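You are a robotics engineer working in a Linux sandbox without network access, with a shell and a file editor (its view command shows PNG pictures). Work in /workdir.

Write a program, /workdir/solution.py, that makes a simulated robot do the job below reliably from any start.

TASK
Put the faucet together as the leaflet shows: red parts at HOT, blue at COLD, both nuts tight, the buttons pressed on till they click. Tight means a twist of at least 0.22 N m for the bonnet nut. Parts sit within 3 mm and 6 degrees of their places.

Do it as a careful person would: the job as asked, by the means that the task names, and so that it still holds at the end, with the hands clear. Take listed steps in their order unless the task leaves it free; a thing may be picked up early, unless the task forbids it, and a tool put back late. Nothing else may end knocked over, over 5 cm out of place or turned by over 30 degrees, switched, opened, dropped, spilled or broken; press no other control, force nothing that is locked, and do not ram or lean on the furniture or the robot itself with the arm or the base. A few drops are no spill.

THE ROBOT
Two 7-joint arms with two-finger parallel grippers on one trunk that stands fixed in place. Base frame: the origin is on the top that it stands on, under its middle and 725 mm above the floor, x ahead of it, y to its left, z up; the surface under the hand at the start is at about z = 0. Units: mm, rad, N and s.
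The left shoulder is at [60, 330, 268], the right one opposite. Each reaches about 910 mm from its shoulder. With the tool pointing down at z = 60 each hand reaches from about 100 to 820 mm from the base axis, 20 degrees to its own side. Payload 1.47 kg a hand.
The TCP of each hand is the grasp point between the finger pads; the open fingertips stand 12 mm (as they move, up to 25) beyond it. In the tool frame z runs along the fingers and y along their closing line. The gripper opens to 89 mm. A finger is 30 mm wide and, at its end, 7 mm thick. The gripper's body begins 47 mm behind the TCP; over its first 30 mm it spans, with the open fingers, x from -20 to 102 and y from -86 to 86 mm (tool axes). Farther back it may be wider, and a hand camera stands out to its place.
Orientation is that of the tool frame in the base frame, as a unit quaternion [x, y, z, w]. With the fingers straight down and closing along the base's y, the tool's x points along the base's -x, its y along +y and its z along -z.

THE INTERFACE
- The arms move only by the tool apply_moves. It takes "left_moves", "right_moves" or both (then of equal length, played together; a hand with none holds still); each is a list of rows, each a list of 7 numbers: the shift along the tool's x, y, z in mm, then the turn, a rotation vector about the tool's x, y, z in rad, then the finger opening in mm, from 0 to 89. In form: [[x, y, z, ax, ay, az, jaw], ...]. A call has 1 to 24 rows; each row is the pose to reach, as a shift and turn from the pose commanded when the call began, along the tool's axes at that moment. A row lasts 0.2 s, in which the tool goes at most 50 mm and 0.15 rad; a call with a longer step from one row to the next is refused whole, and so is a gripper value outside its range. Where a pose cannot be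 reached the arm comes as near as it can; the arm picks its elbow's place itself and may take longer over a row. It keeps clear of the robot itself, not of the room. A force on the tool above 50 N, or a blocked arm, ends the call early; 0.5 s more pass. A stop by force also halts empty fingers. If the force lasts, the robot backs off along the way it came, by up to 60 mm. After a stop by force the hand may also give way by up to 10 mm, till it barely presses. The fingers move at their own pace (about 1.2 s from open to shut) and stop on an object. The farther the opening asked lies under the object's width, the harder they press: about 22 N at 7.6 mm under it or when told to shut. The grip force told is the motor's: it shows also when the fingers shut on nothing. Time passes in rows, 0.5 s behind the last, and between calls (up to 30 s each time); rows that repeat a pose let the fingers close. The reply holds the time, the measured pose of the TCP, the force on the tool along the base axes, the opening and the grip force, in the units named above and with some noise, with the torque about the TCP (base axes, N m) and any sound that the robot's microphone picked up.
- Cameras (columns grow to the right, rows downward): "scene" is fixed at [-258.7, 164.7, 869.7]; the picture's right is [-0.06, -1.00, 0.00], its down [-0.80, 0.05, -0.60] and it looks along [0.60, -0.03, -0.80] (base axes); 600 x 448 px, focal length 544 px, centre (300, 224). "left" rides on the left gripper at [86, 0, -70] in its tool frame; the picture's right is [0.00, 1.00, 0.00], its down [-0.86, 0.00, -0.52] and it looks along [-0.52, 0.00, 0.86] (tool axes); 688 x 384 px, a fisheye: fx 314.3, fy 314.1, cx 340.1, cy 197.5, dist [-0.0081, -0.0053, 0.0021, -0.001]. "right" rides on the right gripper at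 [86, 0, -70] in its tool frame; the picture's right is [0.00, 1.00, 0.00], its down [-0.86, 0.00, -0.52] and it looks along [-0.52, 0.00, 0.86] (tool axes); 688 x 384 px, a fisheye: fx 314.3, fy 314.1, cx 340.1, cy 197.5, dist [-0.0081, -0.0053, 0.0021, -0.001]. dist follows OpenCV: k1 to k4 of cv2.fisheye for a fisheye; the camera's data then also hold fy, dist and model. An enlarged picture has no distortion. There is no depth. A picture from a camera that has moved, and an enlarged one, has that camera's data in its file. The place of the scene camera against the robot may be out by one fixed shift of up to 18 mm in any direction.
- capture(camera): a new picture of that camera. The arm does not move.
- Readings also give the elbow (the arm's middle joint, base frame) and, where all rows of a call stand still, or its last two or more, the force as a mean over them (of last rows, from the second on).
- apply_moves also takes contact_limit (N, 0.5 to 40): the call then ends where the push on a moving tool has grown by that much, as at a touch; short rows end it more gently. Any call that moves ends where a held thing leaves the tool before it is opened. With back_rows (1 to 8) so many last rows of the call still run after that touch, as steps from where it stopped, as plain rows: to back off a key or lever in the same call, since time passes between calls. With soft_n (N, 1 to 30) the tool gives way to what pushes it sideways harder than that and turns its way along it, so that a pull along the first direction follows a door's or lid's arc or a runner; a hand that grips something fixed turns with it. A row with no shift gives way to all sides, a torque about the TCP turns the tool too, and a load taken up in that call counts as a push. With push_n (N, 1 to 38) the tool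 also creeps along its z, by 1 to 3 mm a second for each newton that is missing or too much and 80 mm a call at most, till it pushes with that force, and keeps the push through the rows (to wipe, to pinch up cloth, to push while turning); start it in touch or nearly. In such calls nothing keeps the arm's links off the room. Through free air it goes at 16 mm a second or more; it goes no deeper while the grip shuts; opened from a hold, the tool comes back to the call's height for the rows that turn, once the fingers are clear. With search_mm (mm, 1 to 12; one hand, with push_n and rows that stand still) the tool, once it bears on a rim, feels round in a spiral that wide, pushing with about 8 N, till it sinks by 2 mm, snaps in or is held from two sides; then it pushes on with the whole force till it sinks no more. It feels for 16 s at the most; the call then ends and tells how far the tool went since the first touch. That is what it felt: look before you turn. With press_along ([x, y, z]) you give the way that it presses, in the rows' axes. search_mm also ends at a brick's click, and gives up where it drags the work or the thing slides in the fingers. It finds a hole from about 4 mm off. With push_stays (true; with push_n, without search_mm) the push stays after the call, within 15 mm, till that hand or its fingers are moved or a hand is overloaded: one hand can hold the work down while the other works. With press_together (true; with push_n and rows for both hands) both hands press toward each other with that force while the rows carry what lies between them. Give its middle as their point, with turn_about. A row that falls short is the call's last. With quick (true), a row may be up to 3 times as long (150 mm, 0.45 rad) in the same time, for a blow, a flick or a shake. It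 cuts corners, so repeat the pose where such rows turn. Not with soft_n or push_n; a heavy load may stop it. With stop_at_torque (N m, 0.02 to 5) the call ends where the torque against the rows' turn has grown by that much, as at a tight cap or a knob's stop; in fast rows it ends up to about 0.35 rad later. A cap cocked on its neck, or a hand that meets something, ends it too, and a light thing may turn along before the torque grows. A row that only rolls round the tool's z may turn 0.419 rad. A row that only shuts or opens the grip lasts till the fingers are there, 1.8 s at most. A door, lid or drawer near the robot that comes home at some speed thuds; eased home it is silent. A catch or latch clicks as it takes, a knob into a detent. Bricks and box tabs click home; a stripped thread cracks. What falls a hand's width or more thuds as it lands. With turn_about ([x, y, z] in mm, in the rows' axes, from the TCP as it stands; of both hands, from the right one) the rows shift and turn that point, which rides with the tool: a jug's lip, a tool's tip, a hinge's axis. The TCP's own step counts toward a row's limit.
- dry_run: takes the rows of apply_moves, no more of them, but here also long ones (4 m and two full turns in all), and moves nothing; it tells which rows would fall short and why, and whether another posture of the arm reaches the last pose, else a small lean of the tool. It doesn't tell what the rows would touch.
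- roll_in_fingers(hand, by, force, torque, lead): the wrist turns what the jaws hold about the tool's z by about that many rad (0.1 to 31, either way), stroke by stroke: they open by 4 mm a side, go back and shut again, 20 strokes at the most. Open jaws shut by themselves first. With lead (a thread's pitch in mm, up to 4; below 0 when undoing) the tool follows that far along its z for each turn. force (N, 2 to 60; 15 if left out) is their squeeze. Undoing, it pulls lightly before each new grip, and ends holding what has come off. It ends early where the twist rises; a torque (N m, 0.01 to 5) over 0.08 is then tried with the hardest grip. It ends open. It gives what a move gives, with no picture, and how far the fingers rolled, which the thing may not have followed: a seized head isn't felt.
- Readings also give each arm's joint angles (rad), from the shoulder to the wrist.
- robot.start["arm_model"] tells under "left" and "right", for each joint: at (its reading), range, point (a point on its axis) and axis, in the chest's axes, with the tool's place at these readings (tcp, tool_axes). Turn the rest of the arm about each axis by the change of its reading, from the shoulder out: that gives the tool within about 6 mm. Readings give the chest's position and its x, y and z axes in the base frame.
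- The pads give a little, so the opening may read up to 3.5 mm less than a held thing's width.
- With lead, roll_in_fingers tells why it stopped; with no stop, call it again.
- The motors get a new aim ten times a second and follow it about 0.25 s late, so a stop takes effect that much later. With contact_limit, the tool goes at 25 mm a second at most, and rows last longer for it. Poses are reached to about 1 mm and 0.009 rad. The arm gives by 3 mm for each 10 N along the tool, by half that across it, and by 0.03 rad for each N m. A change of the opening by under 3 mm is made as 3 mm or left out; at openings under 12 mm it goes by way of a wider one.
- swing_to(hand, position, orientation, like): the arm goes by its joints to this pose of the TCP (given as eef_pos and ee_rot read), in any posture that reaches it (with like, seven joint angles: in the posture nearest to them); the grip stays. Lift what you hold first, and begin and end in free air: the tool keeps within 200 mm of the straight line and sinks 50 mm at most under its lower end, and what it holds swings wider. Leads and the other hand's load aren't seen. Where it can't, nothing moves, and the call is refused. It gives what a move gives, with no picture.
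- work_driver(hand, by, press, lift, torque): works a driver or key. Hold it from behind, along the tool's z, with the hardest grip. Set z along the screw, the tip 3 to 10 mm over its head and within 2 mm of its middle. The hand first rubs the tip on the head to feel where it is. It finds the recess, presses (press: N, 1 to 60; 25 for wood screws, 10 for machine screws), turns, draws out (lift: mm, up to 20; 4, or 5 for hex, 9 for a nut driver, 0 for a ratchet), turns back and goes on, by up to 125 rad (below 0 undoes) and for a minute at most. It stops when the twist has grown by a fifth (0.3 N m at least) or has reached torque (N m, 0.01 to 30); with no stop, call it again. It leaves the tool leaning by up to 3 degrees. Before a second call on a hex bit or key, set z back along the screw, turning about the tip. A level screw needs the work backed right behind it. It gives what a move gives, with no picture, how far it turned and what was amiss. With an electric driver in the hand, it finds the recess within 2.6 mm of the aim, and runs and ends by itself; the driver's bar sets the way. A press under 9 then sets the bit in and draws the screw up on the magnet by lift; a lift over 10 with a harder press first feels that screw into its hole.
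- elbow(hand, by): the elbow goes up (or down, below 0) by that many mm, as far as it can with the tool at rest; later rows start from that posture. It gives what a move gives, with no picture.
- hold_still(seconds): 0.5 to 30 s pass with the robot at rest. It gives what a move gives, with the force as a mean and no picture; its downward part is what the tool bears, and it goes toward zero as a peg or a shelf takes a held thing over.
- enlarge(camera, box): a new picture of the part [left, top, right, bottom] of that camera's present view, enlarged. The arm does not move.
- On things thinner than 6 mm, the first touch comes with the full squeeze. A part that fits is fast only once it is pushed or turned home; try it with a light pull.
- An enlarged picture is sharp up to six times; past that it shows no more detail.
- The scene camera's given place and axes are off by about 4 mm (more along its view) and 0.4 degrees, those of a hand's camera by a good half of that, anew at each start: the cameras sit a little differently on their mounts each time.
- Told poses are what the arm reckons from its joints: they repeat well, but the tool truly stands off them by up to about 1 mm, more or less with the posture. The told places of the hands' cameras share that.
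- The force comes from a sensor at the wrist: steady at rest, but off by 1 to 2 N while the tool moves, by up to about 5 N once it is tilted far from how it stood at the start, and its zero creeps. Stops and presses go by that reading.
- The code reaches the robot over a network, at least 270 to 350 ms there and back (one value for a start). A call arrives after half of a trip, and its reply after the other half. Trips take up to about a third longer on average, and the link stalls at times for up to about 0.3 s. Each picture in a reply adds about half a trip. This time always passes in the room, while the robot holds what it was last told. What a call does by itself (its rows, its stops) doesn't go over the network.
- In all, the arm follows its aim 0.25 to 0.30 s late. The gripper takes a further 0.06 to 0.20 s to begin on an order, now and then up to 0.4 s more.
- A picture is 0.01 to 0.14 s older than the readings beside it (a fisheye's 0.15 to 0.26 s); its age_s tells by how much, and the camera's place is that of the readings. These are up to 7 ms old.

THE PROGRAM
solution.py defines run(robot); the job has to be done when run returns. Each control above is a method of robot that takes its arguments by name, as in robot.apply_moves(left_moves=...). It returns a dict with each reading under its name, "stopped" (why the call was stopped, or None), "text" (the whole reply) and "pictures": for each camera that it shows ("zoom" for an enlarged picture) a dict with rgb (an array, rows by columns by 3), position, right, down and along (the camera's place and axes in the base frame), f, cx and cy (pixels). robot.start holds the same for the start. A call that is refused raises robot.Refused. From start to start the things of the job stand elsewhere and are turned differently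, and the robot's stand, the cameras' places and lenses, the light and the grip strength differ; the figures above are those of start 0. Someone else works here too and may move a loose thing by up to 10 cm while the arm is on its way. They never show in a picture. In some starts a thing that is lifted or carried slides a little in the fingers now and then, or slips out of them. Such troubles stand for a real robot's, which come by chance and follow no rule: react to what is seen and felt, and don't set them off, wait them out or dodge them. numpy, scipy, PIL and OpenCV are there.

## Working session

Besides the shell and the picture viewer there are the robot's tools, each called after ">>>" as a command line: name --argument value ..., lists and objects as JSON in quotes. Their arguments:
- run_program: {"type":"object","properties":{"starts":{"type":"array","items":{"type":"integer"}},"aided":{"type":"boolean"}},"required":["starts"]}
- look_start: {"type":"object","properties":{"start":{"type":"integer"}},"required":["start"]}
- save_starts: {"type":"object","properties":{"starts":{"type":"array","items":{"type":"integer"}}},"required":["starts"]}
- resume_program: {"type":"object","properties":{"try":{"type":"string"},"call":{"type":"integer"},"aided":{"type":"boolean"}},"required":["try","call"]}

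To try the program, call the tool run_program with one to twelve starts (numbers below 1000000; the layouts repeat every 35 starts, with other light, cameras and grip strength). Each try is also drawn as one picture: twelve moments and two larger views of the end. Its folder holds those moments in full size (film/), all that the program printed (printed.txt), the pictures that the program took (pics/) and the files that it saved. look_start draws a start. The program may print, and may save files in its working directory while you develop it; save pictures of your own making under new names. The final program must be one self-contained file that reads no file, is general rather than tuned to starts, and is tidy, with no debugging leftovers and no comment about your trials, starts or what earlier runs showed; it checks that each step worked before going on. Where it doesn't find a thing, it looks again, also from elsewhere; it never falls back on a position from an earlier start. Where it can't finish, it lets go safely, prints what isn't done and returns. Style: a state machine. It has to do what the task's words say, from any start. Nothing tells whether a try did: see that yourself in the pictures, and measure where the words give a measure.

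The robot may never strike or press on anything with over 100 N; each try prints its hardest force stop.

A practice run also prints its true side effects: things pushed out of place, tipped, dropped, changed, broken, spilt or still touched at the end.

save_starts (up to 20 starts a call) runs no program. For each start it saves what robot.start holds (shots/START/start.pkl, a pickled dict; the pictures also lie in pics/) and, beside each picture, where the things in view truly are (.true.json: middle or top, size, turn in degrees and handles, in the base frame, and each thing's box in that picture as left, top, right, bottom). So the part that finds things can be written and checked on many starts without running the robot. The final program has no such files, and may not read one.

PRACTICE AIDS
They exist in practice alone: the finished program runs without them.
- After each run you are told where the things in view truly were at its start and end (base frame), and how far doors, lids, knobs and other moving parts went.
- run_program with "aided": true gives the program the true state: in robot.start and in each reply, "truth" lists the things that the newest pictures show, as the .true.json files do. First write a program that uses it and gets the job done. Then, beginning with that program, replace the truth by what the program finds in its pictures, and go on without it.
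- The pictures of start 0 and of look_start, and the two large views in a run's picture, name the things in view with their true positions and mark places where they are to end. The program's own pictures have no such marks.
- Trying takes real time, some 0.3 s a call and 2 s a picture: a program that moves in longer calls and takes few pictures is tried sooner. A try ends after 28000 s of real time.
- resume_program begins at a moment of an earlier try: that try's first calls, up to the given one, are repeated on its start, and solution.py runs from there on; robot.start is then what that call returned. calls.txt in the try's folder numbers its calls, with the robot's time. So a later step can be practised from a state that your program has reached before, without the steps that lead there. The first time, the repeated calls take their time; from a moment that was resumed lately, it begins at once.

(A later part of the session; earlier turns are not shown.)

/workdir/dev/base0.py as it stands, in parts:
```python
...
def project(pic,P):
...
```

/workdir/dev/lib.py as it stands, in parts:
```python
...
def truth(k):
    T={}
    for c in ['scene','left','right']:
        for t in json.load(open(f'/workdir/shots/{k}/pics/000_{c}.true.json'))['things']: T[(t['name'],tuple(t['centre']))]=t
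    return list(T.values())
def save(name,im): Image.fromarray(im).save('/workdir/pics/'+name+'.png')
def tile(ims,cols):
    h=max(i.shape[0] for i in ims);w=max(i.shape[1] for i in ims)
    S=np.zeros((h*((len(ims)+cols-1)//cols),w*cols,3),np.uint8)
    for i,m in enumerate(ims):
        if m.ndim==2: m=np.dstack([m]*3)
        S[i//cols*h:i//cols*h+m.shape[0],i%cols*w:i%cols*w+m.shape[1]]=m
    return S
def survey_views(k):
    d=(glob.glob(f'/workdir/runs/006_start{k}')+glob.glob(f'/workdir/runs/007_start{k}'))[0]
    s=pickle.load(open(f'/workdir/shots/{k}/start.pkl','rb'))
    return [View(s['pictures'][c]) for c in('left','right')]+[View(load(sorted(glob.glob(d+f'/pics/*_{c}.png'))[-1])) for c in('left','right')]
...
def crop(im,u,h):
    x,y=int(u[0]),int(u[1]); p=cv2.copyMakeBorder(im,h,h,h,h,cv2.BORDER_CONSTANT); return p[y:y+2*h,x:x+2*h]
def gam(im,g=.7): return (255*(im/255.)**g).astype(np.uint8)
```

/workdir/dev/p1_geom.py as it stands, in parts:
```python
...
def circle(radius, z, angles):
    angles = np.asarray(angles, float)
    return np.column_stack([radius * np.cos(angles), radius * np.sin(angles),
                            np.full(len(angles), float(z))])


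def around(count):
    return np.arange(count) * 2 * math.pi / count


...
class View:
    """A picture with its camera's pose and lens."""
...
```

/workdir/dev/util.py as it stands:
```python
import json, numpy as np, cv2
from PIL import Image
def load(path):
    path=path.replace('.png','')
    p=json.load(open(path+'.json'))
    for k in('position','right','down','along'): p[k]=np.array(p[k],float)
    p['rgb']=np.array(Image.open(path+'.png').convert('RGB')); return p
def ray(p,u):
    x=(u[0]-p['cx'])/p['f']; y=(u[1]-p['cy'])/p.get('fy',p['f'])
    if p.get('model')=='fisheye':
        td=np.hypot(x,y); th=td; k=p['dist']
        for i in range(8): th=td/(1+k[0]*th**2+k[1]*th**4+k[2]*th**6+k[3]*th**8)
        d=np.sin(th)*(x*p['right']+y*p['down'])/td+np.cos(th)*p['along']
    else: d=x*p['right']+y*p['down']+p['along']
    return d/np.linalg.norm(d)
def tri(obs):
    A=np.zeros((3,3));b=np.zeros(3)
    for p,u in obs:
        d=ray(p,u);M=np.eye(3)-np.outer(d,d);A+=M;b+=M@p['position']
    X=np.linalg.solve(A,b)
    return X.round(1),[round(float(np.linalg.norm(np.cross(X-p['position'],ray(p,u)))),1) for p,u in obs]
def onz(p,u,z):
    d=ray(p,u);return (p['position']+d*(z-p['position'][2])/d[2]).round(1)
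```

```bash
cd /workdir/dev; cat s19.py e6.py; python3 - <<'E'
from lib import *
for k in range(20):
    print(k)
    for t in truth(k): print('   ',t['name'],t['centre'],t.get('yaw'),t.get('tilt'),t.get('size'))
    if k>1: break
print(truth(0)[0])
E
ls ../runs/009_start19 ../runs/009_start19/pics; cat ../runs/009_start19/printed.txt | cut -c1-260
```

```text
S0={'arm_model': {'left': {'at': [0.89675, -0.54489, -0.30439, 2.21028, -0.15638, 1.45665, -2.48989], 'range': [[-3.05433, 3.05433], [-2.02458, 2.05949], [-3.05433, 3.05433], [-0.05236, 3.15905], [-3.05433, 3.05433], [-1.65806, 3.10669], [-3.05433, 3.05433]], 'point': [[60.0, 330.0, 0.0], [60.0, 330.0, 0.0], [-34.8, 448.6, 250.6], [4.2, 425.0, 276.6], [288.9, 222.8, 313.7], [288.9, 222.8, 313.7], [349.3, 176.6, 216.7]], 'axis': [[0.0, 0.0, -1.0], [0.7813, 0.6242, 0.0], [0.3235, -0.4049, -0.8552], [0.5854, 0.7957, -0.1553], [-0.7895, 0.6031, 0.1136], [0.607, 0.7947, -0.0005], [0.0002, 0.0005, 1.0]], 'slides': [False, False, False, False, False, False, False], 'tcp': [349.3, 176.5, 66.9], 'tool_axes': [[-1.0, 0.0006, 0.0002], [0.0006, 1.0, -0.0005], [-0.0002, -0.0005, -1.0]]}, 'right': {'at': [0.94161, -0.31521, -0.2721, 1.88234, -0.08412, 1.5619, -2.45899], 'range': [[-3.05433, 3.05433], [-2.02458, 2.05949], [-3.05433, 3.05433], [-0.05236, 3.15905], [-3.05433, 3.05433], [-1.65806, 3.10669], [-3.05433, 3.05433]], 'point': [[60.0, -330.0, 0.0], [60.0, -330.0, 0.0], [6.5, -403.4, 278.6], [46.2, -372.9, 294.3], [316.4, -161.4, 369.0], [316.4, -161.4, 369.0], [375.6, -113.4, 272.1]], 'axis': [[0.0, 0.0, 1.0], [-0.8085, 0.5885, 0.0], [-0.1825, -0.2506, 0.9507], [-0.6283, 0.7735, 0.0833], [0.7758, 0.631, -0.0072], [-0.631, 0.7758, -0.0008], [0.0017, 0.0004, -1.0]], 'slides': [False, False, False, False, False, False, False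], 'tcp': [375.8, -113.4, 122.3], 'tool_axes': [[-1.0, -0.0003, -0.0017], [-0.0003, 1.0, 0.0004], [0.0017, 0.0004, -1.0]]}}, 'chest position': [-0.0, 0.0, 268.1], 'left_eef_pos': [349.4, 176.4, 334.8], 'left_ee_rot': [0.0, 1.0, 0.0, 0.0], 'right_eef_pos': [375.9, -113.4, 390.5], 'right_ee_rot': [0.0, 1.0, 0.0, 0.001], 'pictures': {'left': {'position': [264.1, 177.4, 405.4], 'right': [0.0021, 1.0, -0.002], 'down': [0.855, -0.0008, 0.5187], 'along': [0.5187, -0.0028, -0.855], 'f': 314.3, 'cx': 340.1, 'cy': 197.5, 'fy': 314.1, 'dist': [-0.0081, -0.0053, 0.0021, -0.001], 'model': 'fisheye', 'age_s': 0.193}, 'right': {'position': [289.9, -113.4, 461.1], 'right': [0.0013, 1.0, -0.0008], 'down': [0.8537, -0.0007, 0.5207], 'along': [0.5207, -0.0013, -0.8537], 'f': 314.3, 'cx': 340.1, 'cy': 197.5, 'fy': 314.1, 'dist': [-0.0081, -0.0053, 0.0021, -0.001], 'model': 'fisheye', 'age_s': 0.21}}}
for _p in S0["pictures"].values():
    for _k in ("position","right","down","along"): _p[_k]=np.array(_p[_k])
def run(robot):
    print(list(robot.start))
    robot.start=robot.hold_still(seconds=0.5)
    L,Rr=setup(robot); L.jaw=0
    F=Frame([375.3,49.74,0],2.3557); fy=135; S=F.world([0,-50.8,0]); R=down(fy+180)
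    L.go(push_n=4,hold=2,tag='push')
    for i in range(3):
        r=robot.roll_in_fingers(hand='left',by=12,force=20,torque=0.3,lead=1.5); L.read(r); L.show('roll'); print(L.extra(r)); tr(L,'nut')
        if 'tight' in r['text'] or r['stopped']: break
    L.sync(); L.jaw=L.w; L.go(L.p+[0,0,100],tag='up'); zoom(L,S+[0,0,100],40)
    pick(L,[382,-69],-3-90,28,72,'handle')
    sw(L,S+[0,0,220],R); L.go(S+[0,0,165],quiet=True); zoom(L,S+[0,0,135],40); tr(L,'handle')
    L.go(L.cp-[0,0,50],step=3,contact_limit=4,tag='handle on'); tr(L,'handle')
    L.go(push_n=10,hold=5,tag='push'); tr(L,'handle')
    L.go(jaw=68,tag='open'); L.go(S+[0,0,220],quiet=True); tr(L,'handle'); zoom(L,S+[0,0,110],40)
    pick(L,[236,-116],-175+90,27.5,35,'red index')
    sw(L,[330,100,300],down(-90,80)); lookat(Rr,L.p+L.R[:,2]*25,L.p+L.R[:,2]*200+[0,0,10]); zoom(Rr,L.p+L.R[:,2]*25,20); sw(Rr,[300,-380,400],down(-150))
    sw(L,S+[0,0,220],R); L.go(S+[0,0,165],quiet=True); zoom(L,S+[0,0,135],30); tr(L,'index')
    L.go(L.cp-[0,0,40],step=2,contact_limit=3,tag='button on'); tr(L,'index')
    for n in (8,14,20,28):
        L.go(push_n=n,hold=4,tag='push %d'%n); tr(L,'index')
    L.go(jaw=30,tag='open'); L.go(S+[0,0,220],quiet=True); tr(L,'index'); zoom(L,S+[0,0,110],40)
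    pick(L,[504,228],45,97,30,'rod')
    T=F.world([-17,0,0]); sw(L,T+[0,0,230],R); L.go(T+[0,0,195],quiet=True); zoom(L,T+[0,0,125],50); tr(L,'rod')
    L.go(L.cp-[0,0,70],step=3,contact_limit=3,tag='rod in'); tr(L,'rod')
    L.go(jaw=24,tag='open'); L.go(T+[0,0,230],quiet=True); tr(L,'rod'); zoom(L,T+[0,0,110],60)
    robot.enlarge(camera='scene',box=[200,150,400,300])
0
    red cartridge [526.0, 109.0, 34.0] 118.0 0 [28.0, 28.0, 69.0]
    cross handle [291.0, 161.0, 12.0] 167.0 0 [56.0, 56.0, 24.0]
    blue cartridge [418.0, 335.0, 12.0] -148.0 102 [28.0, 28.0, 69.0]
    cross handle [34.0, -120.0, 12.0] -73.0 0 [56.0, 56.0, 24.0]
    pop-up rod [547.0, 250.0, 45.0] -124.0 0 [14.0, 14.0, 80.0]
    bonnet nut [105.0, 95.0, 7.0] 137.0 0 [38.0, 38.0, 14.0]
    red index button [163.0, -163.0, 6.0] 124.0 0 [19.0, 19.0, 12.0]
    bonnet nut [166.0, -85.0, 7.0] -114.0 0 [38.0, 38.0, 14.0]
    blue index button [181.0, -272.0, 6.0] 154.0 0 [19.0, 19.0, 12.0]
    leaflet [588.0, -91.0, 133.0] -149.0 0 [420.0, 193.0, 265.0]
    drilled block [523.0, 267.0, 20.0] -124.0 0 [140.0, 110.0, 40.0]
1
    red cartridge [261.0, 140.0, 34.0] 116.0 0 [28.0, 28.0, 69.0]
    cross handle [92.0, 66.0, 12.0] -136.0 0 [56.0, 56.0, 24.0]
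    blue cartridge [555.0, 72.0, 34.0] -99.0 0 [28.0, 28.0, 69.0]
    cross handle [113.0, -85.0, 12.0] -32.0 0 [56.0, 56.0, 24.0]
    pop-up rod [479.0, 304.0, 45.0] -157.0 0 [14.0, 14.0, 80.0]
    bonnet nut [217.0, 92.0, 7.0] 6.0 0 [38.0, 38.0, 14.0]
    red index button [367.0, -60.0, 6.0] -32.0 0 [19.0, 19.0, 12.0]
    bonnet nut [219.0, -73.0, 7.0] -28.0 0 [38.0, 38.0, 14.0]
    blue index button [332.0, -195.0, 6.0] 98.0 0 [19.0, 19.0, 12.0]
    drilled block [468.0, 332.0, 20.0] -157.0 0 [140.0, 110.0, 40.0]
    leaflet [642.0, -61.0, 133.0] -140.0 0 [420.0, 193.0, 265.0]
2
    red cartridge [368.0, 37.0, 34.0] -150.0 0 [28.0, 28.0, 69.0]
    cross handle [264.0, -186.0, 12.0] -5.0 0 [56.0, 56.0, 24.0]
    blue cartridge [435.0, -324.0, 34.0] 158.0 0 [28.0, 28.0, 69.0]
    cross handle [655.0, -348.0, 12.0] 134.0 0 [56.0, 56.0, 24.0]
    pop-up rod [209.0, -52.0, 45.0] -59.0 0 [14.0, 14.0, 80.0]
    bonnet nut [537.0, -295.0, 7.0] 118.0 0 [38.0, 38.0, 14.0]
    red index button [531.0, -94.0, 6.0] 139.0 0 [19.0, 19.0, 12.0]
    bonnet nut [484.0, -417.0, 7.0] -62.0 0 [38.0, 38.0, 14.0]
    blue index button [614.0, -193.0, 6.0] 59.0 0 [19.0, 19.0, 12.0]
    leaflet [591.0, 76.0, 133.0] -56.0 0 [420.0, 193.0, 265.0]
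    drilled block [184.0, -67.0, 20.0] -59.0 0 [140.0, 110.0, 40.0]
{'name': 'red cartridge', 'centre': [526.0, 109.0, 34.0], 'size': [28.0, 28.0, 69.0], 'yaw': 118.0, 'tilt': 0, 'foot_top_z': [0.0, 69.0], 'box': [454, 175, 477, 203]}
../runs/009_start19:
calls.txt
film
film.png
pics
printed.txt
solution.py

../runs/009_start19/pics:
072_zoom.json
072_zoom.png
077_left.json
077_left.png
080_left.json
080_left.png
082_zoom.json
082_zoom.png
089_left.json
089_left.png
092_zoom.json
092_zoom.png
093_left.json
093_left.png
095_left.json
095_left.png
098_left.json
098_left.png
101_left.json
101_left.png
102_zoom.json
102_zoom.png
109_left.json
109_left.png
112_zoom.json
112_zoom.png
117_zoom.json
117_zoom.png
118_left.json
118_left.png
120_left.json
120_left.png
122_left.json
122_left.png
125_left.json
125_left.png
127_left.json
127_left.png
129_left.json
129_left.png
132_left.json
132_left.png
133_zoom.json
133_zoom.png
140_left.json
140_left.png
143_zoom.json
143_zoom.png
144_left.json
144_left.png
147_left.json
147_left.png
150_left.json
150_left.png
151_zoom.json
151_zoom.png
152_zoom.json
152_zoom.png
['stopped', 'text', 'time_s', 'left_eef_pos', 'left_ee_rot', 'left_wrist_force', 'left_torque', 'left_width', 'left_finger_force', 'left_joint angles', 'left_elbow', 'right_eef_pos', 'right_ee_rot', 'right_wrist_force', 'right_torque', 'right_width', 'right_fi
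push left t 106.3 p [410.4  85.5 102.8] yaw -45.4 z [ 0. -0. -1.] w 38.9 g 27.1 f [-1.4  1.5  5. ] T [ 0.01  0.13 -0.01] 
roll left t 158.5 p [410.5  85.3 101.2] yaw -13.0 z [-0.008  0.003 -1.   ] w 58.0 g 0.1 f [ 0.4  0.  -0.3] T [0.   0.06 0.  ] 
['fingers rolled: 12.008', 'strokes: 6']
   truth [('bonnet nut', [411.0, 85.0, 81.0], 157.0, 0)]
roll left t 198.1 p [411.1  85.2  99.7] yaw -14.0 z [-0.008  0.001 -1.   ] w 58.0 g 0.0 f [0.7 0.1 0.4] T [-0.01  0.1   0.01] the twist at the wrist rose to the torque asked for
['fingers rolled: 7.191', 'strokes: 5', 'stopped: the twist at the wrist rose to the torque asked for']
   truth [('bonnet nut', [411.0, 85.0, 79.0], 105.0, 0)]
up left t 200.2 p [410.4  85.8 199.7] yaw -14.0 z [-0.008  0.001 -1.   ] w 58.0 g 0.0 f [ 0.5  0.4 -0.2] T [-0.05  0.08  0.  ] 
swing left dt 3.0 err [-0.4 -0.4 -0.4] [ 0.001 -0.001  0.001] dq [-0.02  0.    0.02 -0.   -0.01 -0.    0.  ]  
down left t 207.8 p [382.5 -68.7  58.2] yaw -93.1 z [-0.001  0.001 -1.   ] w 72.4 g 1.0 f [0.5 0.6 1.3] T [ 0.02  0.1  -0.02] stopped in row 8 (left hand): the force on the tool changed by as much as was asked; the c
shut left t 209.8 p [381.8 -68.9  58.4] yaw -93.2 z [-0.004 -0.001 -1.   ] w 0.0 g 20.1 f [ 0.4  0.1 -0.2] T [-0.01  0.06  0.01] 
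   truth [('cross handle', [438.0, -31.0, 12.0], -6.0, 0)]
swing left dt 2.3 err [-0.3  0.4  0.2] [0.002 0.004 0.   ] dq [ 0.06 -0.   -0.06  0.   -0.01 -0.    0.01]  
   truth []
handle on left t 219.7 p [411.1  85.7 149.4] yaw -45.0 z [ 0.003 -0.003 -1.   ] w 0.0 g 22.0 f [0.3 0.5 0.7] T [-0.05  0.06  0.01] stopped in row 7 (left hand): the force on the tool changed by as much as was asked; the c
   truth []
push left t 222.3 p [411.5  84.8 149.3] yaw -45.0 z [ 0.003 -0.003 -1.   ] w 0.0 g 21.7 f [-2.5  1.3  9.5] T [ 0.03  0.17 -0.01] 
   truth []
open left t 225.4 p [411.3  85.1 149.2] yaw -45.0 z [ 0.002 -0.001 -1.   ] w 68.0 g 0.1 f [0.2 0.1 0.2] T [0.   0.03 0.02] 
   truth []
swing left dt 2.8 err [-1.3 -0.6 -0.1] [-0.001 -0.001 -0.002] dq [-0.27  0.    0.28 -0.   -0.01  0.    0.01]  
down left t 235.0 p [ 236.3 -116.    27.2] yaw -85.1 z [-0.     0.003 -1.   ] w 34.7 g 0.0 f [ 0.8 -0.3  0.5] T [0.04 0.12 0.  ] 
shut left t 236.7 p [ 236.3 -116.    27.4] yaw -85.1 z [-0.     0.003 -1.   ] w 18.7 g 27.7 f [ 0.8 -0.1  0.3] T [0.03 0.11 0.  ] 
   truth [('red index button', [236.0, -117.0, 199.0], -175.0, 0)]
swing left dt 4.2 err [ 0.5  0.3 -0.4] [-0.002  0.     0.   ] dq [ 0.02  0.01 -0.02 -0.   -0.01 -0.01 -0.  ]  
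swing right dt 141.8 err [-0.5 -0.3 -0.4] [-0.    -0.001 -0.004] dq [-0.01 -0.    0.01  0.    0.    0.01 -0.01]  
swing right dt 3.1 err [ 0.2 -0.3  0.1] [0.    0.    0.002] dq [-0.04  0.    0.02 -0.    0.01 -0.   -0.02]  
swing left dt 9.5 err [ 0.1  0.1 -0.5] [-0.004 -0.     0.002] dq [-0.  0.  0.  0.  0. -0. -0.]  
   truth [('red index button', [412.0, 86.0, 144.0], -135.0, 1)]
button on left t 258.8 p [411.4  85.3 148.3] yaw -45.1 z [-0.002 -0.004 -1.   ] w 18.7 g 28.1 f [0.2 0.4 1.1] T [-0.02  0.09  0.  ] stopped in row 11 (left hand): the force on the tool changed by as much as was asked; the 
   truth [('red index button', [412.0, 85.0, 127.0], -135.0, 1)]
push 8 left t 261.2 p [411.   85.4 147.2] yaw -45.1 z [-0.001 -0.002 -1.   ] w 18.7 g 27.8 f [-3.5  2.5  7.2] T [0.09 0.14 0.  ] 
    ['heard: snap']
   truth [('red index button', [411.0, 85.0, 126.0], -135.0, 0)]
push 14 left t 263.7 p [411.   85.3 147. ] yaw -45.1 z [-0.002 -0.004 -1.   ] w 18.7 g 27.4 f [-5.3  4.1 13.1] T [ 0.07  0.2  -0.01] 
   truth [('red index button', [411.0, 85.0, 126.0], -135.0, 0)]
push 20 left t 266.1 p [412.3  84.  142.1] yaw -45.1 z [ 0.001 -0.007 -1.   ] w 18.7 g 27.8 f [-3.8  2.1 15.3] T [0.02 0.24 0.01] 
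   truth [('red index button', [411.0, 85.0, 126.0], -135.0, 0)]
push 28 left t 268.5 p [414.   82.2 127.8] yaw -45.0 z [ 0.009 -0.01  -1.   ] w 18.4 g 27.4 f [-2.  -0.7 16.3] T [-0.01  0.15  0.02] 
   truth [('red index button', [411.0, 85.0, 126.0], -135.0, 0)]
open left t 271.0 p [414.   82.2 127.7] yaw -45.0 z [ 0.009 -0.01  -1.   ] w 30.4 g 0.1 f [ 0.8  0.7 -0.1] T [-0.1   0.11  0.01] 
   truth [('red index button', [411.0, 85.0, 126.0], -135.0, 0)]
swing left dt 3.5 err [-0.1  0.4 -0.3] [-0.002 -0.001 -0.003] dq [ 0.11 -0.   -0.11  0.   -0.   -0.    0.  ]  
down left t 281.1 p [504.  228.2  96.9] yaw 45.0 z [ 0.001 -0.002 -1.   ] w 30.4 g 0.0 f [ 0.2  0.2 -0.2] T [-0.03  0.02  0.  ] 
shut left t 282.7 p [504.1 228.1  97.1] yaw 45.0 z [ 0.002  0.001 -1.   ] w 14.0 g 28.4 f [0.4 0.4 0.1] T [-0.06  0.04  0.01] 
   truth [('pop-up rod', [503.0, 228.0, 168.0], -132.0, 0)]
swing left dt 2.8 err [-0.3 -0.4  0.5] [ 0.002 -0.001  0.003] dq [-0.05 -0.    0.05 -0.    0.    0.   -0.01]  
   truth [('pop-up rod', [387.0, 39.0, 143.0], 138.0, 0)]
rod in left t 294.6 p [387.6  37.1 148. ] yaw -45.0 z [ 0. -0. -1.] w 14.0 g 28.0 f [ 0.6 -0.4  0.4] T [-0.04  0.03  0.01] stopped in row 18 (left hand): the force on the tool changed by as much as was asked; the 
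   truth [('pop-up rod', [387.0, 38.0, 96.0], 139.0, 0)]
open left t 296.5 p [386.8  38.  148. ] yaw -45.0 z [-0.002  0.001 -1.   ] w 23.6 g 0.1 f [0.8 0.2 0.1] T [-0.02  0.12  0.01] 
   truth [('pop-up rod', [387.0, 38.0, 96.0], 139.0, 0)]
```

View /workdir/start0/pics/000_scene.png

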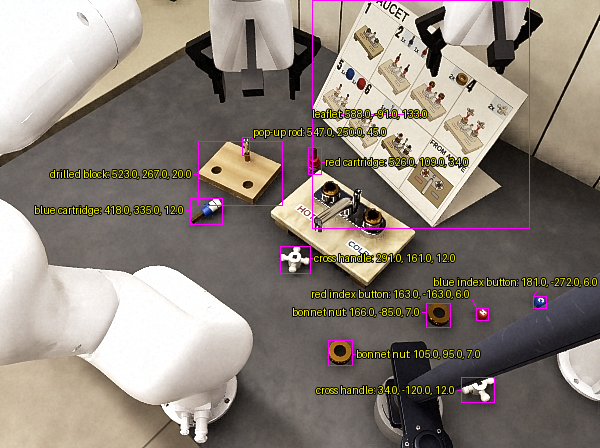

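```bash
cd /workdir/dev; python3 - <<'E'
from lib import *
for k in range(20):
    T=truth(k)
    print(k,' '.join('%s(%d,%d%s)'%(''.join(w[0] for w in t['name'].split()),t['centre'][0],t['centre'][1],' T%d'%t['tilt'] if t['tilt'] else '') for t in T))
E
ls /workdir/pics | head -80; ls /workdir/runs/006_start3/pics; cat /workdir/runs/006_start3/calls.txt
```

```text
0 rc(526,109) ch(291,161) bc(418,335 T102) ch(34,-120) pr(547,250) bn(105,95) rib(163,-163) bn(166,-85) bib(181,-272) l(588,-91) db(523,267)
1 rc(261,140) ch(92,66) bc(555,72) ch(113,-85) pr(479,304) bn(217,92) rib(367,-60) bn(219,-73) bib(332,-195) db(468,332) l(642,-61)
2 rc(368,37) ch(264,-186) bc(435,-324) ch(655,-348) pr(209,-52) bn(537,-295) rib(531,-94) bn(484,-417) bib(614,-193) l(591,76) db(184,-67)
3 rc(313,-178) ch(777,-217) bc(180,146) ch(319,-285) pr(263,31) bn(477,-394) rib(619,-217) bn(646,-390) bib(518,-419) l(609,32) db(249,4)
4 rc(383,114) ch(325,-295) bc(416,24) ch(567,-269) pr(190,-46) bn(333,-466) rib(644,-319) bn(502,-482) bib(639,-236) l(644,14) db(171,-69)
5 rc(244,-172) ch(315,-259) bc(214,-217) ch(287,-359) pr(195,60) bn(437,-307) rib(551,-265) bn(343,-476) bib(595,-334) l(621,43) db(170,45)
6 rc(169,-165) ch(318,-350) bc(363,-2) ch(601,-259) pr(165,80) bn(220,-237) rib(428,-121) bn(415,-316) bib(462,-435) l(612,-18)
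7 rc(231,123) ch(230,-88) bc(383,-109) ch(288,-324) pr(530,219) bn(128,43) rib(230,-203) bn(64,82) bib(204,6) db(505,237) l(661,-62)
8 rc(419,410) ch(385,288) bc(654,426) ch(209,-169) pr(626,257) bn(327,165) rib(374,-35) bn(290,14) bib(248,-62) db(603,277) l(675,3)
9 rc(482,366) ch(446,-60) bc(593,333) ch(117,-75) pr(546,219) bn(263,121) rib(234,-63) bn(135,19) bib(211,-96) db(524,239) l(586,-137)
10 rc(205,-259) ch(524,-82) bc(318,-52) ch(295,-308) pr(209,30) bn(502,-318) rib(582,-198) bn(608,-398) bib(680,-385) db(181,18) l(615,49)
11 rc(298,291) ch(438,-33) bc(217,134) ch(155,18) pr(558,210) bn(200,-55) rib(317,-128) bn(135,-192) bib(283,-174) l(657,-63) db(548,238)
12 rc(192,6) ch(469,150) bc(331,-92) ch(803,-42) pr(184,-76) bn(560,-266) rib(576,56) bn(660,-180) bib(717,194) l(402,330) db(177,-105)
13 rc(205,123) ch(330,-201) bc(237,177) ch(101,-87) pr(574,217) bn(158,37) rib(274,-71) bn(88,122) bib(241,-95) l(616,-78) db(545,226)
14 rc(300,51) ch(575,-530) bc(363,71) ch(789,-302) pr(198,-19) bn(536,-357) rib(590,-192) bn(604,-295) bib(724,-261) l(582,102) db(184,-45)
15 rc(511,279) ch(271,-30) bc(625,449) ch(359,-182) pr(706,212) bn(258,228) rib(298,34) bn(224,85) bib(231,-183) l(679,-37) db(687,236)
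16 rc(216,-30) ch(239,-277) bc(380,-84) ch(302,-516) pr(161,-101) bn(497,-355) rib(453,-176) bn(476,-564) bib(592,-343) l(558,-11)
17 rc(476,-16) ch(177,75) bc(536,70) ch(326,-94) pr(673,185) bn(338,248) rib(391,-47) bn(193,233) bib(268,-180) l(600,-127) db(658,212) cpb(318,-460)
18 rc(659,354) ch(256,271) bc(647,290) ch(260,-149) pr(588,252) bn(247,-5) rib(317,-61) bn(86,-53) bib(282,-40) l(583,-3) db(561,266)
19 rc(575,194) ch(382,-69) bc(226,-19) ch(179,-153) pr(504,228) bn(239,180) rib(236,-116) bn(101,-7) bib(302,-165) db(481,248) l(605,-89)
a.png
b.png
s0.png
s1.png
000_left.json
000_left.png
000_right.json
000_right.png
000_scene.json
000_scene.png
004_left.json
004_left.png
005_right.json
005_right.png
006_scene.json
006_scene.png
1 1.8 s swing_to
2 8.7 s swing_to
3 9.0 s capture
4 9.4 s capture
5 9.9 s capture
```

```bash
cd /workdir/dev; cat sheet.py; for r in 002_start0 003_start0 004_start0 005_start0 008_start19; do echo $r; ls ../runs/$r/pics | grep zoom.png | tr '\n' ' '; echo; done; python3 sheet.py a 6 280 ../runs/008_start19/pics/*zoom.png ../runs/009_start19/pics/*zoom.png
```

```text
import sys,glob
from PIL import Image, ImageDraw
# usage: sheet.py out cols cellw files...
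out,cols,w=sys.argv[1],int(sys.argv[2]),int(sys.argv[3]); fs=sys.argv[4:]
ims=[Image.open(f).convert('RGB') for f in fs]
ims=[im.resize((w,int(im.height*w/im.width)),Image.LANCZOS) for im in ims]
h=max(i.height for i in ims); rows=(len(ims)+cols-1)//cols
S=Image.new('RGB',(cols*w,rows*h))
for i,im in enumerate(ims):
    ImageDraw.Draw(im).text((3,3),fs[i].split('/')[-1],fill=(0,255,0)); S.paste(im,((i%cols)*w,(i//cols)*h))
S.save('/workdir/pics/'+out+'.png')
002_start0
001_zoom.png 002_zoom.png 003_zoom.png 004_zoom.png 005_zoom.png 006_zoom.png 007_zoom.png 
003_start0
003_zoom.png 004_zoom.png 005_zoom.png 008_zoom.png 010_zoom.png 013_zoom.png 015_zoom.png 
004_start0
010_zoom.png 011_zoom.png 012_zoom.png 013_zoom.png 018_zoom.png 019_zoom.png 020_zoom.png 021_zoom.png 026_zoom.png 027_zoom.png 028_zoom.png 029_zoom.png 033_zoom.png 036_zoom.png 038_zoom.png 
005_start0
005_zoom.png 008_zoom.png 010_zoom.png 013_zoom.png 019_zoom.png 022_zoom.png 025_zoom.png 027_zoom.png 032_zoom.png 036_zoom.png 038_zoom.png 041_zoom.png 052_zoom.png 055_zoom.png 068_zoom.png 072_zoom.png 074_zoom.png 088_zoom.png 091_zoom.png 093_zoom.png 104_zoom.png 108_zoom.png 110_zoom.png 
008_start19
005_zoom.png 008_zoom.png 010_zoom.png 013_zoom.png 040_zoom.png 051_zoom.png 066_zoom.png 071_zoom.png 
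```

View /workdir/pics/a.png

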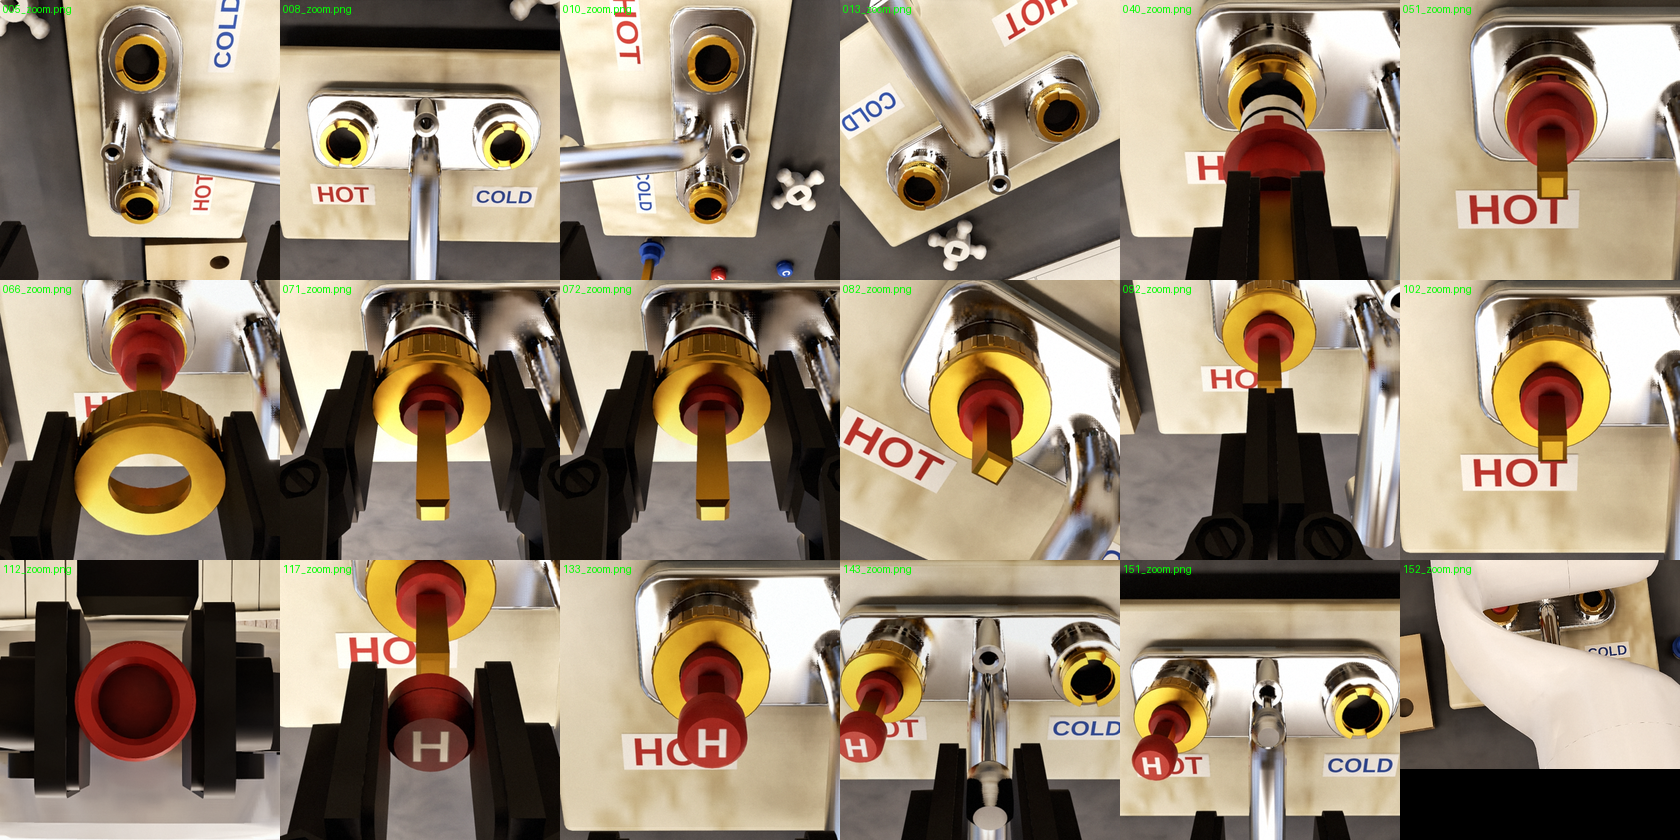

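```bash
cd /workdir/dev; python3 sheet.py a 8 230 ../runs/003_start0/pics/*zoom.png ../runs/004_start0/pics/*zoom.png $(ls ../runs/005_start0/pics/*zoom.png | tail -18)
```

```text
(no output)
```

View /workdir/pics/a.png

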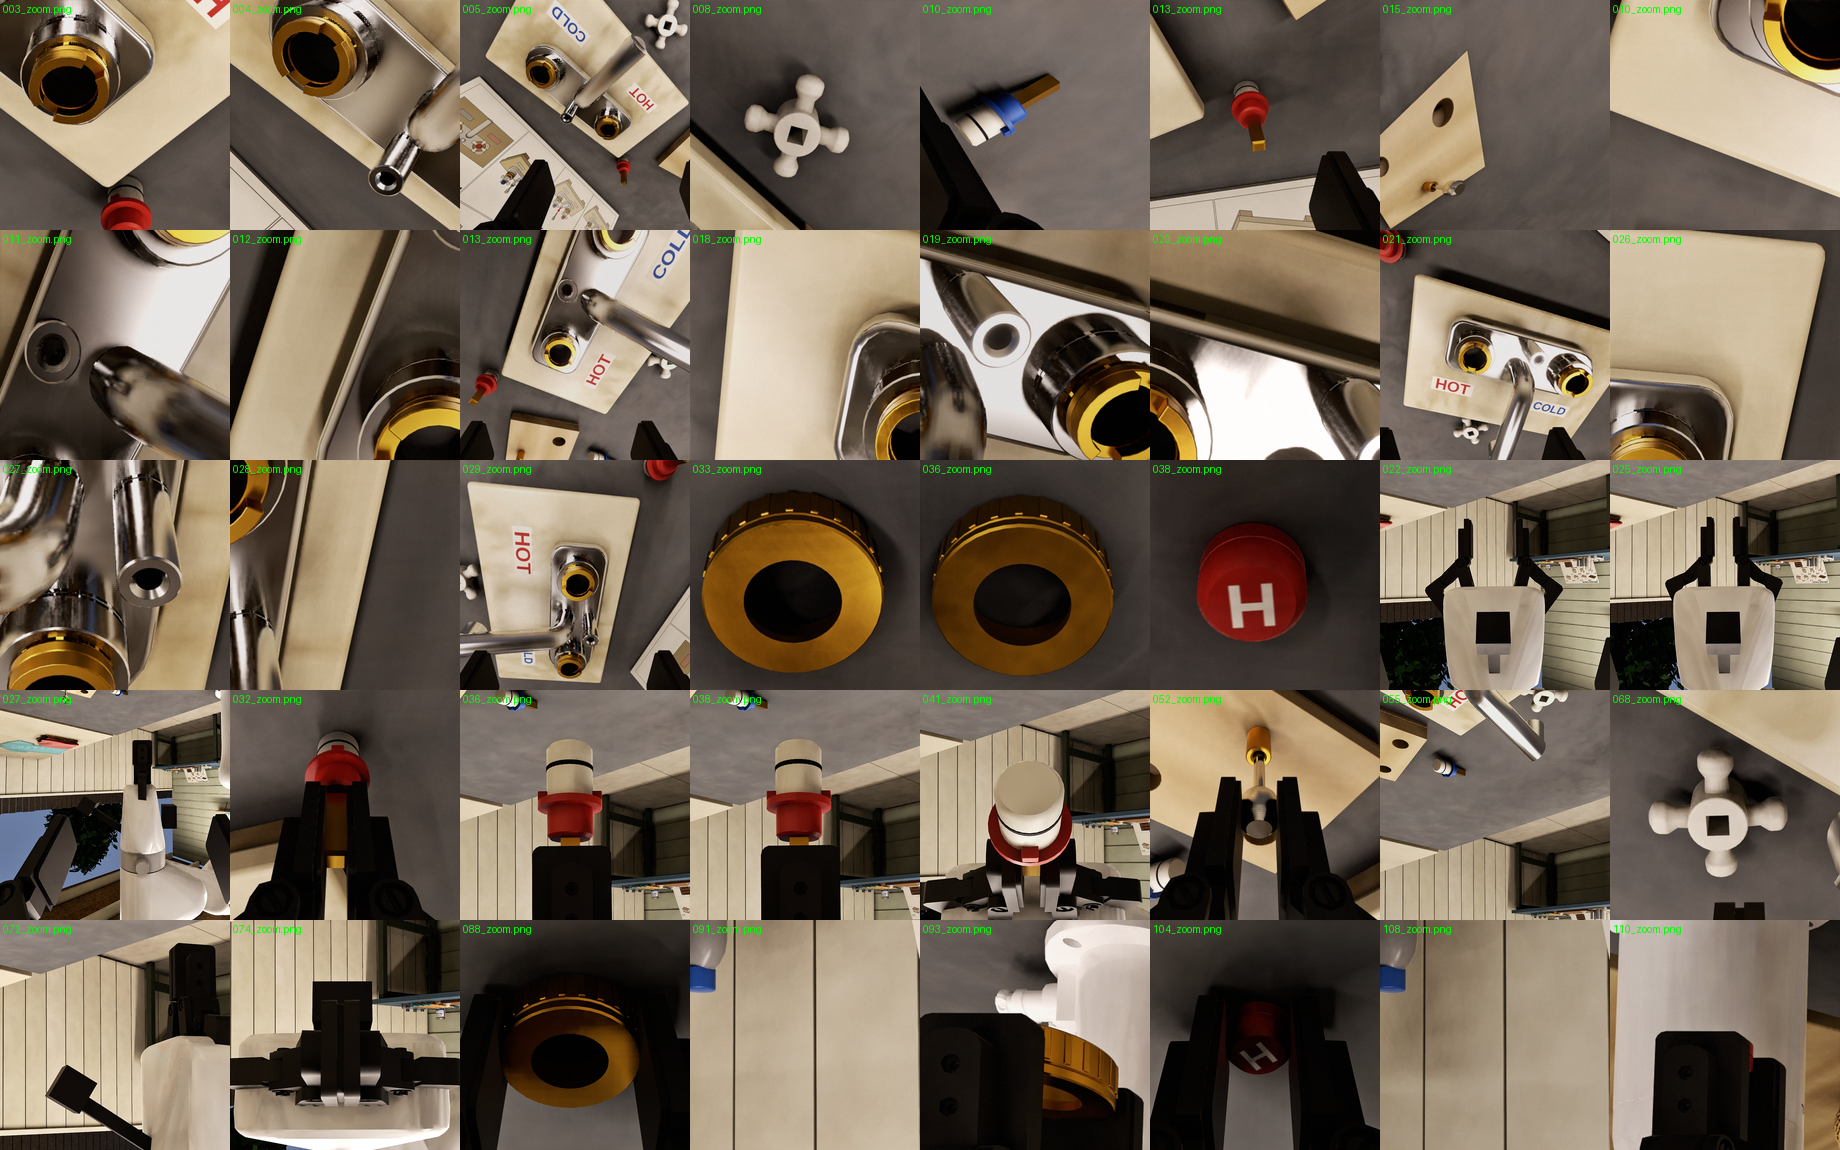

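```bash
cd /workdir/dev; python3 - <<'E'
from lib import *
ims=[]
for k in (0,7,12,16,17,14):
    V=survey_views(k); ims+=[V[2].rgb,V[3].rgb,np.array(Image.open(f'/workdir/shots/{k}/pics/000_scene.png').convert('RGB').resize((514,384)))]
save('a',tile(ims,3))
E
```

```text
(no output)
```

View /workdir/pics/a.png

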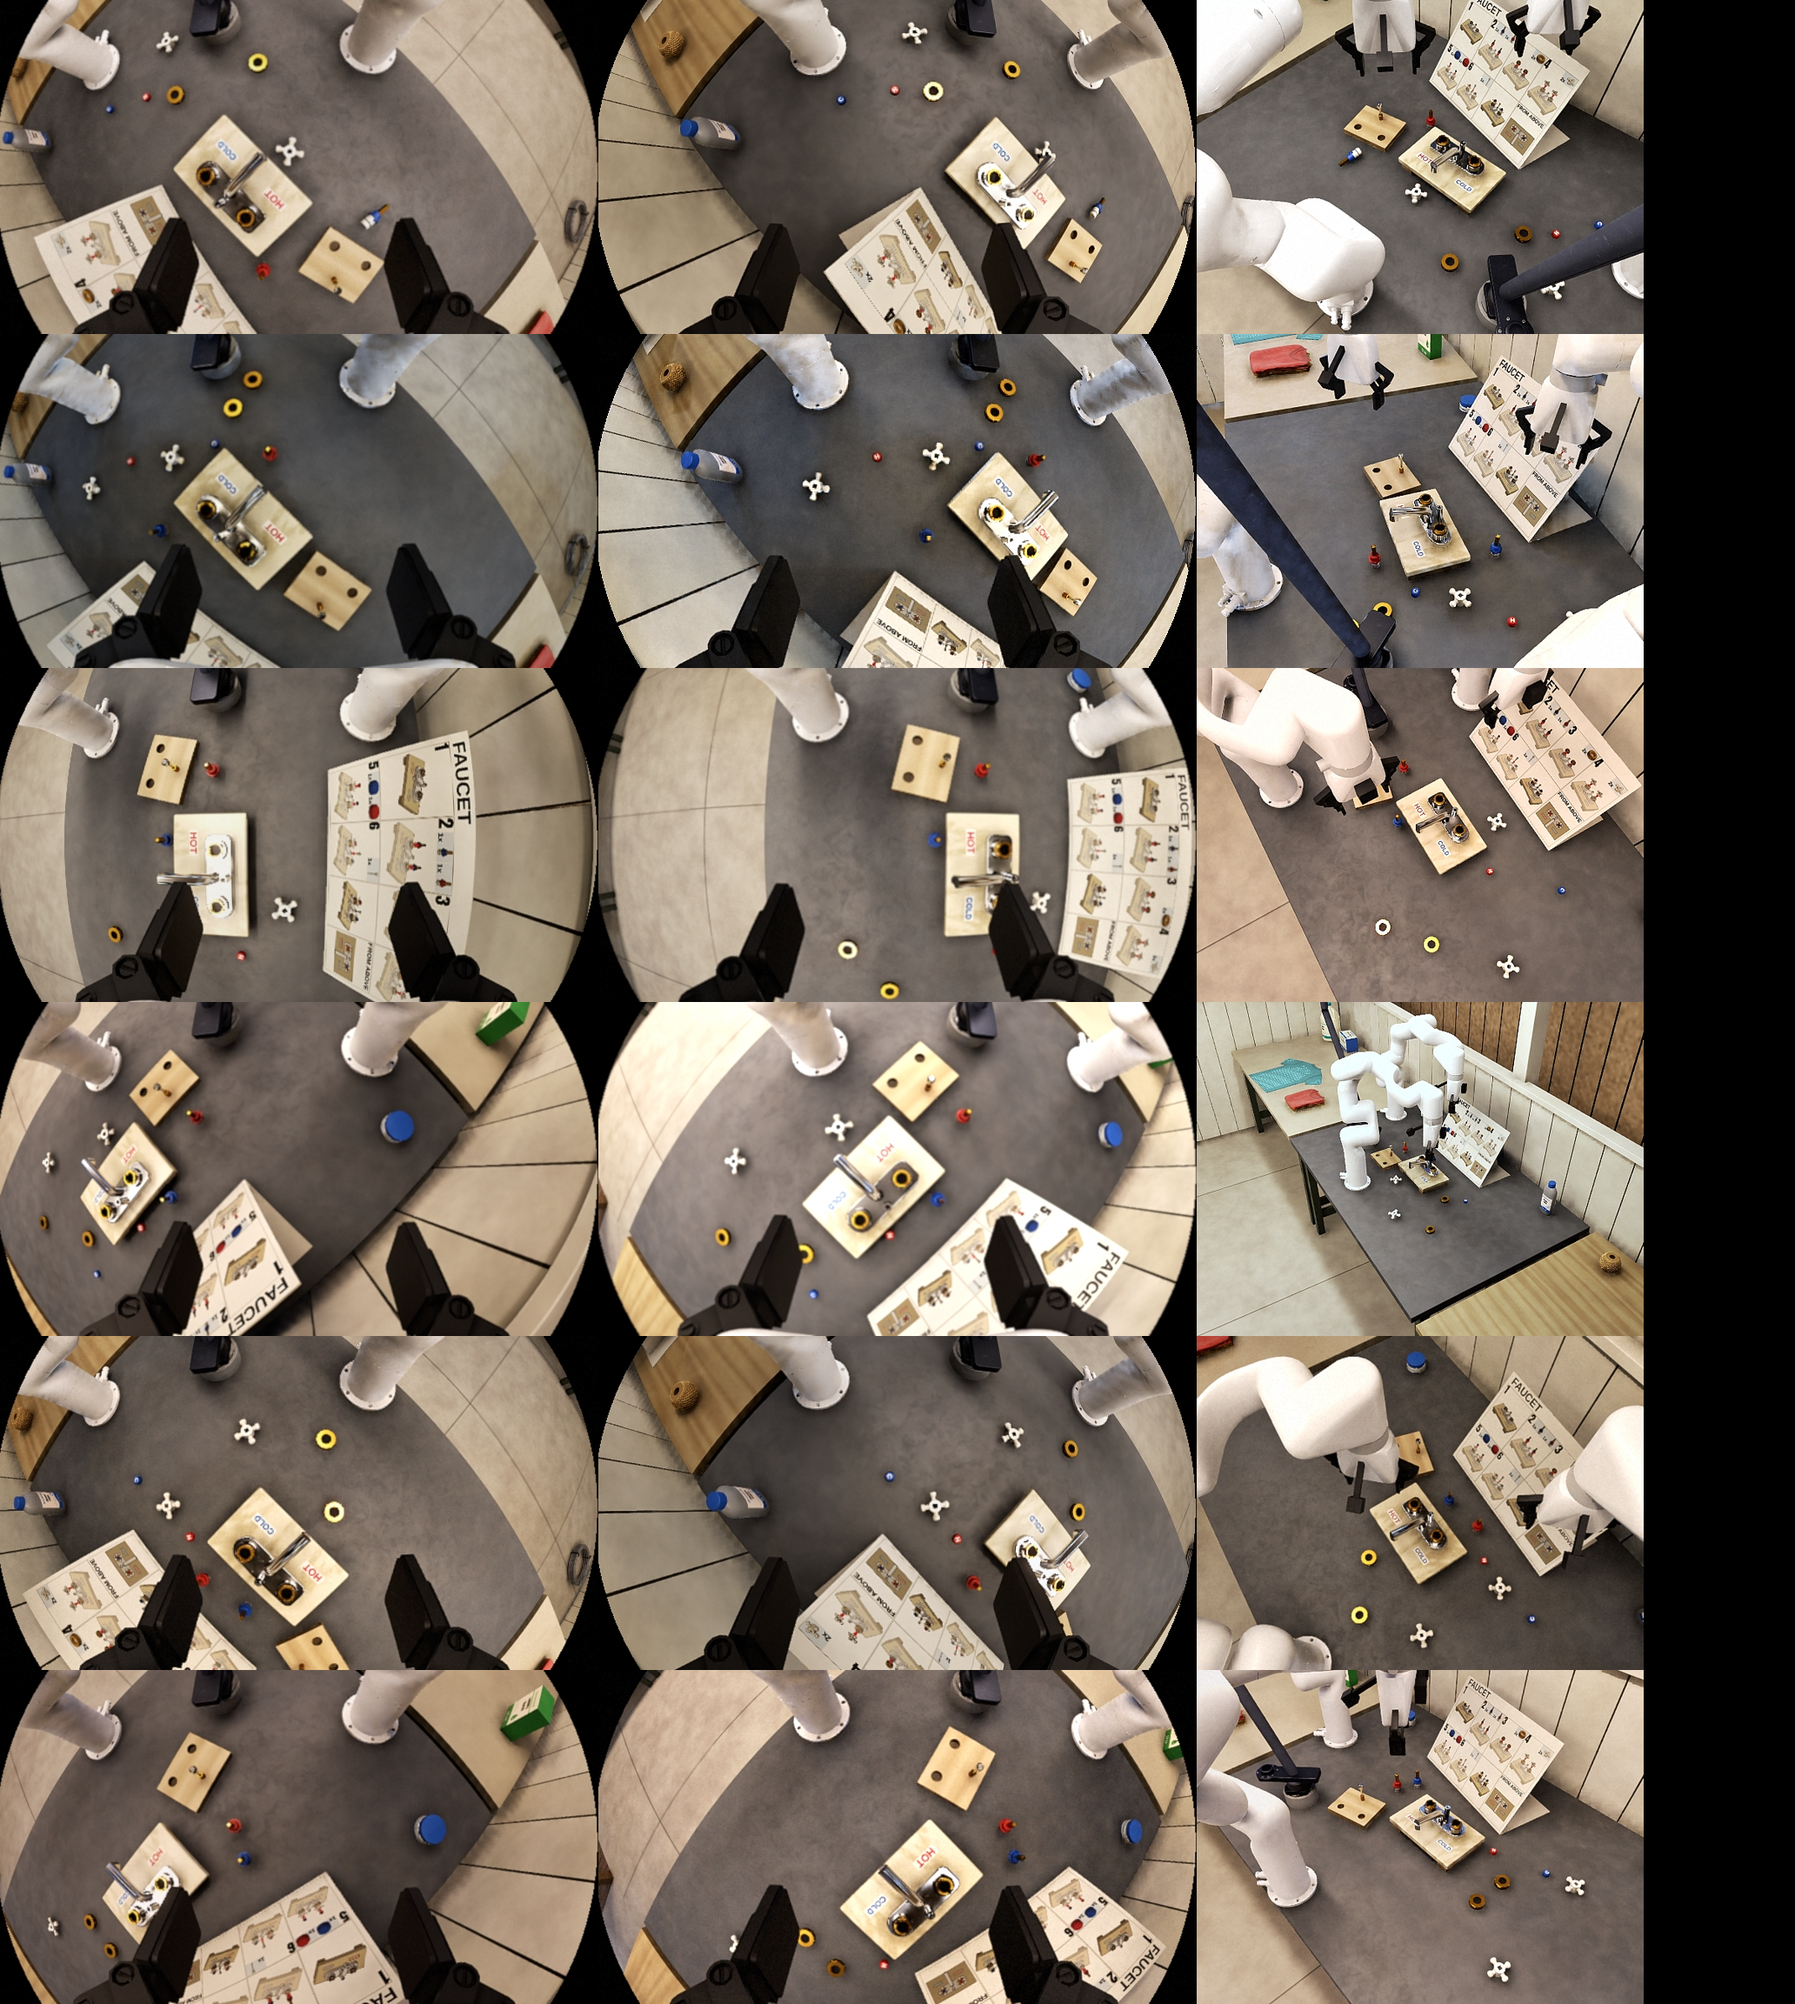

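```bash
cd /workdir/dev; python3 - <<'E'
from lib import *
ims=[]
for k in (0,7,14):
    V=survey_views(k); s=pickle.load(open(f'/workdir/shots/{k}/start.pkl','rb')); sc=View(s['pictures']['scene']); print(sc.position)
    for v in (V[2],V[3],sc):
        u=v.project([0,0,60]); S=5
        im=cv2.resize(gam(v.rgb,.55),None,fx=S,fy=S,interpolation=cv2.INTER_CUBIC)
        def dr(P,c): cv2.polylines(im,[np.round((v.project(P)+.5)*S).astype(np.int32)],True,c,1)
        dr(circle(50,0,around(30)),(0,255,0)); dr(circle(50,60,around(30)),(255,255,0)); dr(np.array([[45,-28,110],[45,28,110],[-100,28,110],[-100,-28,110]]),(255,0,0))
        ims.append(crop(im,np.clip(u,0,v.size)*S,280))
save('a',tile(ims,3))
E
```

```text
[-258.7  164.7  869.7]
[-303.4 -267.7  826.7]
[ 425.  -861.8  816.7]
```

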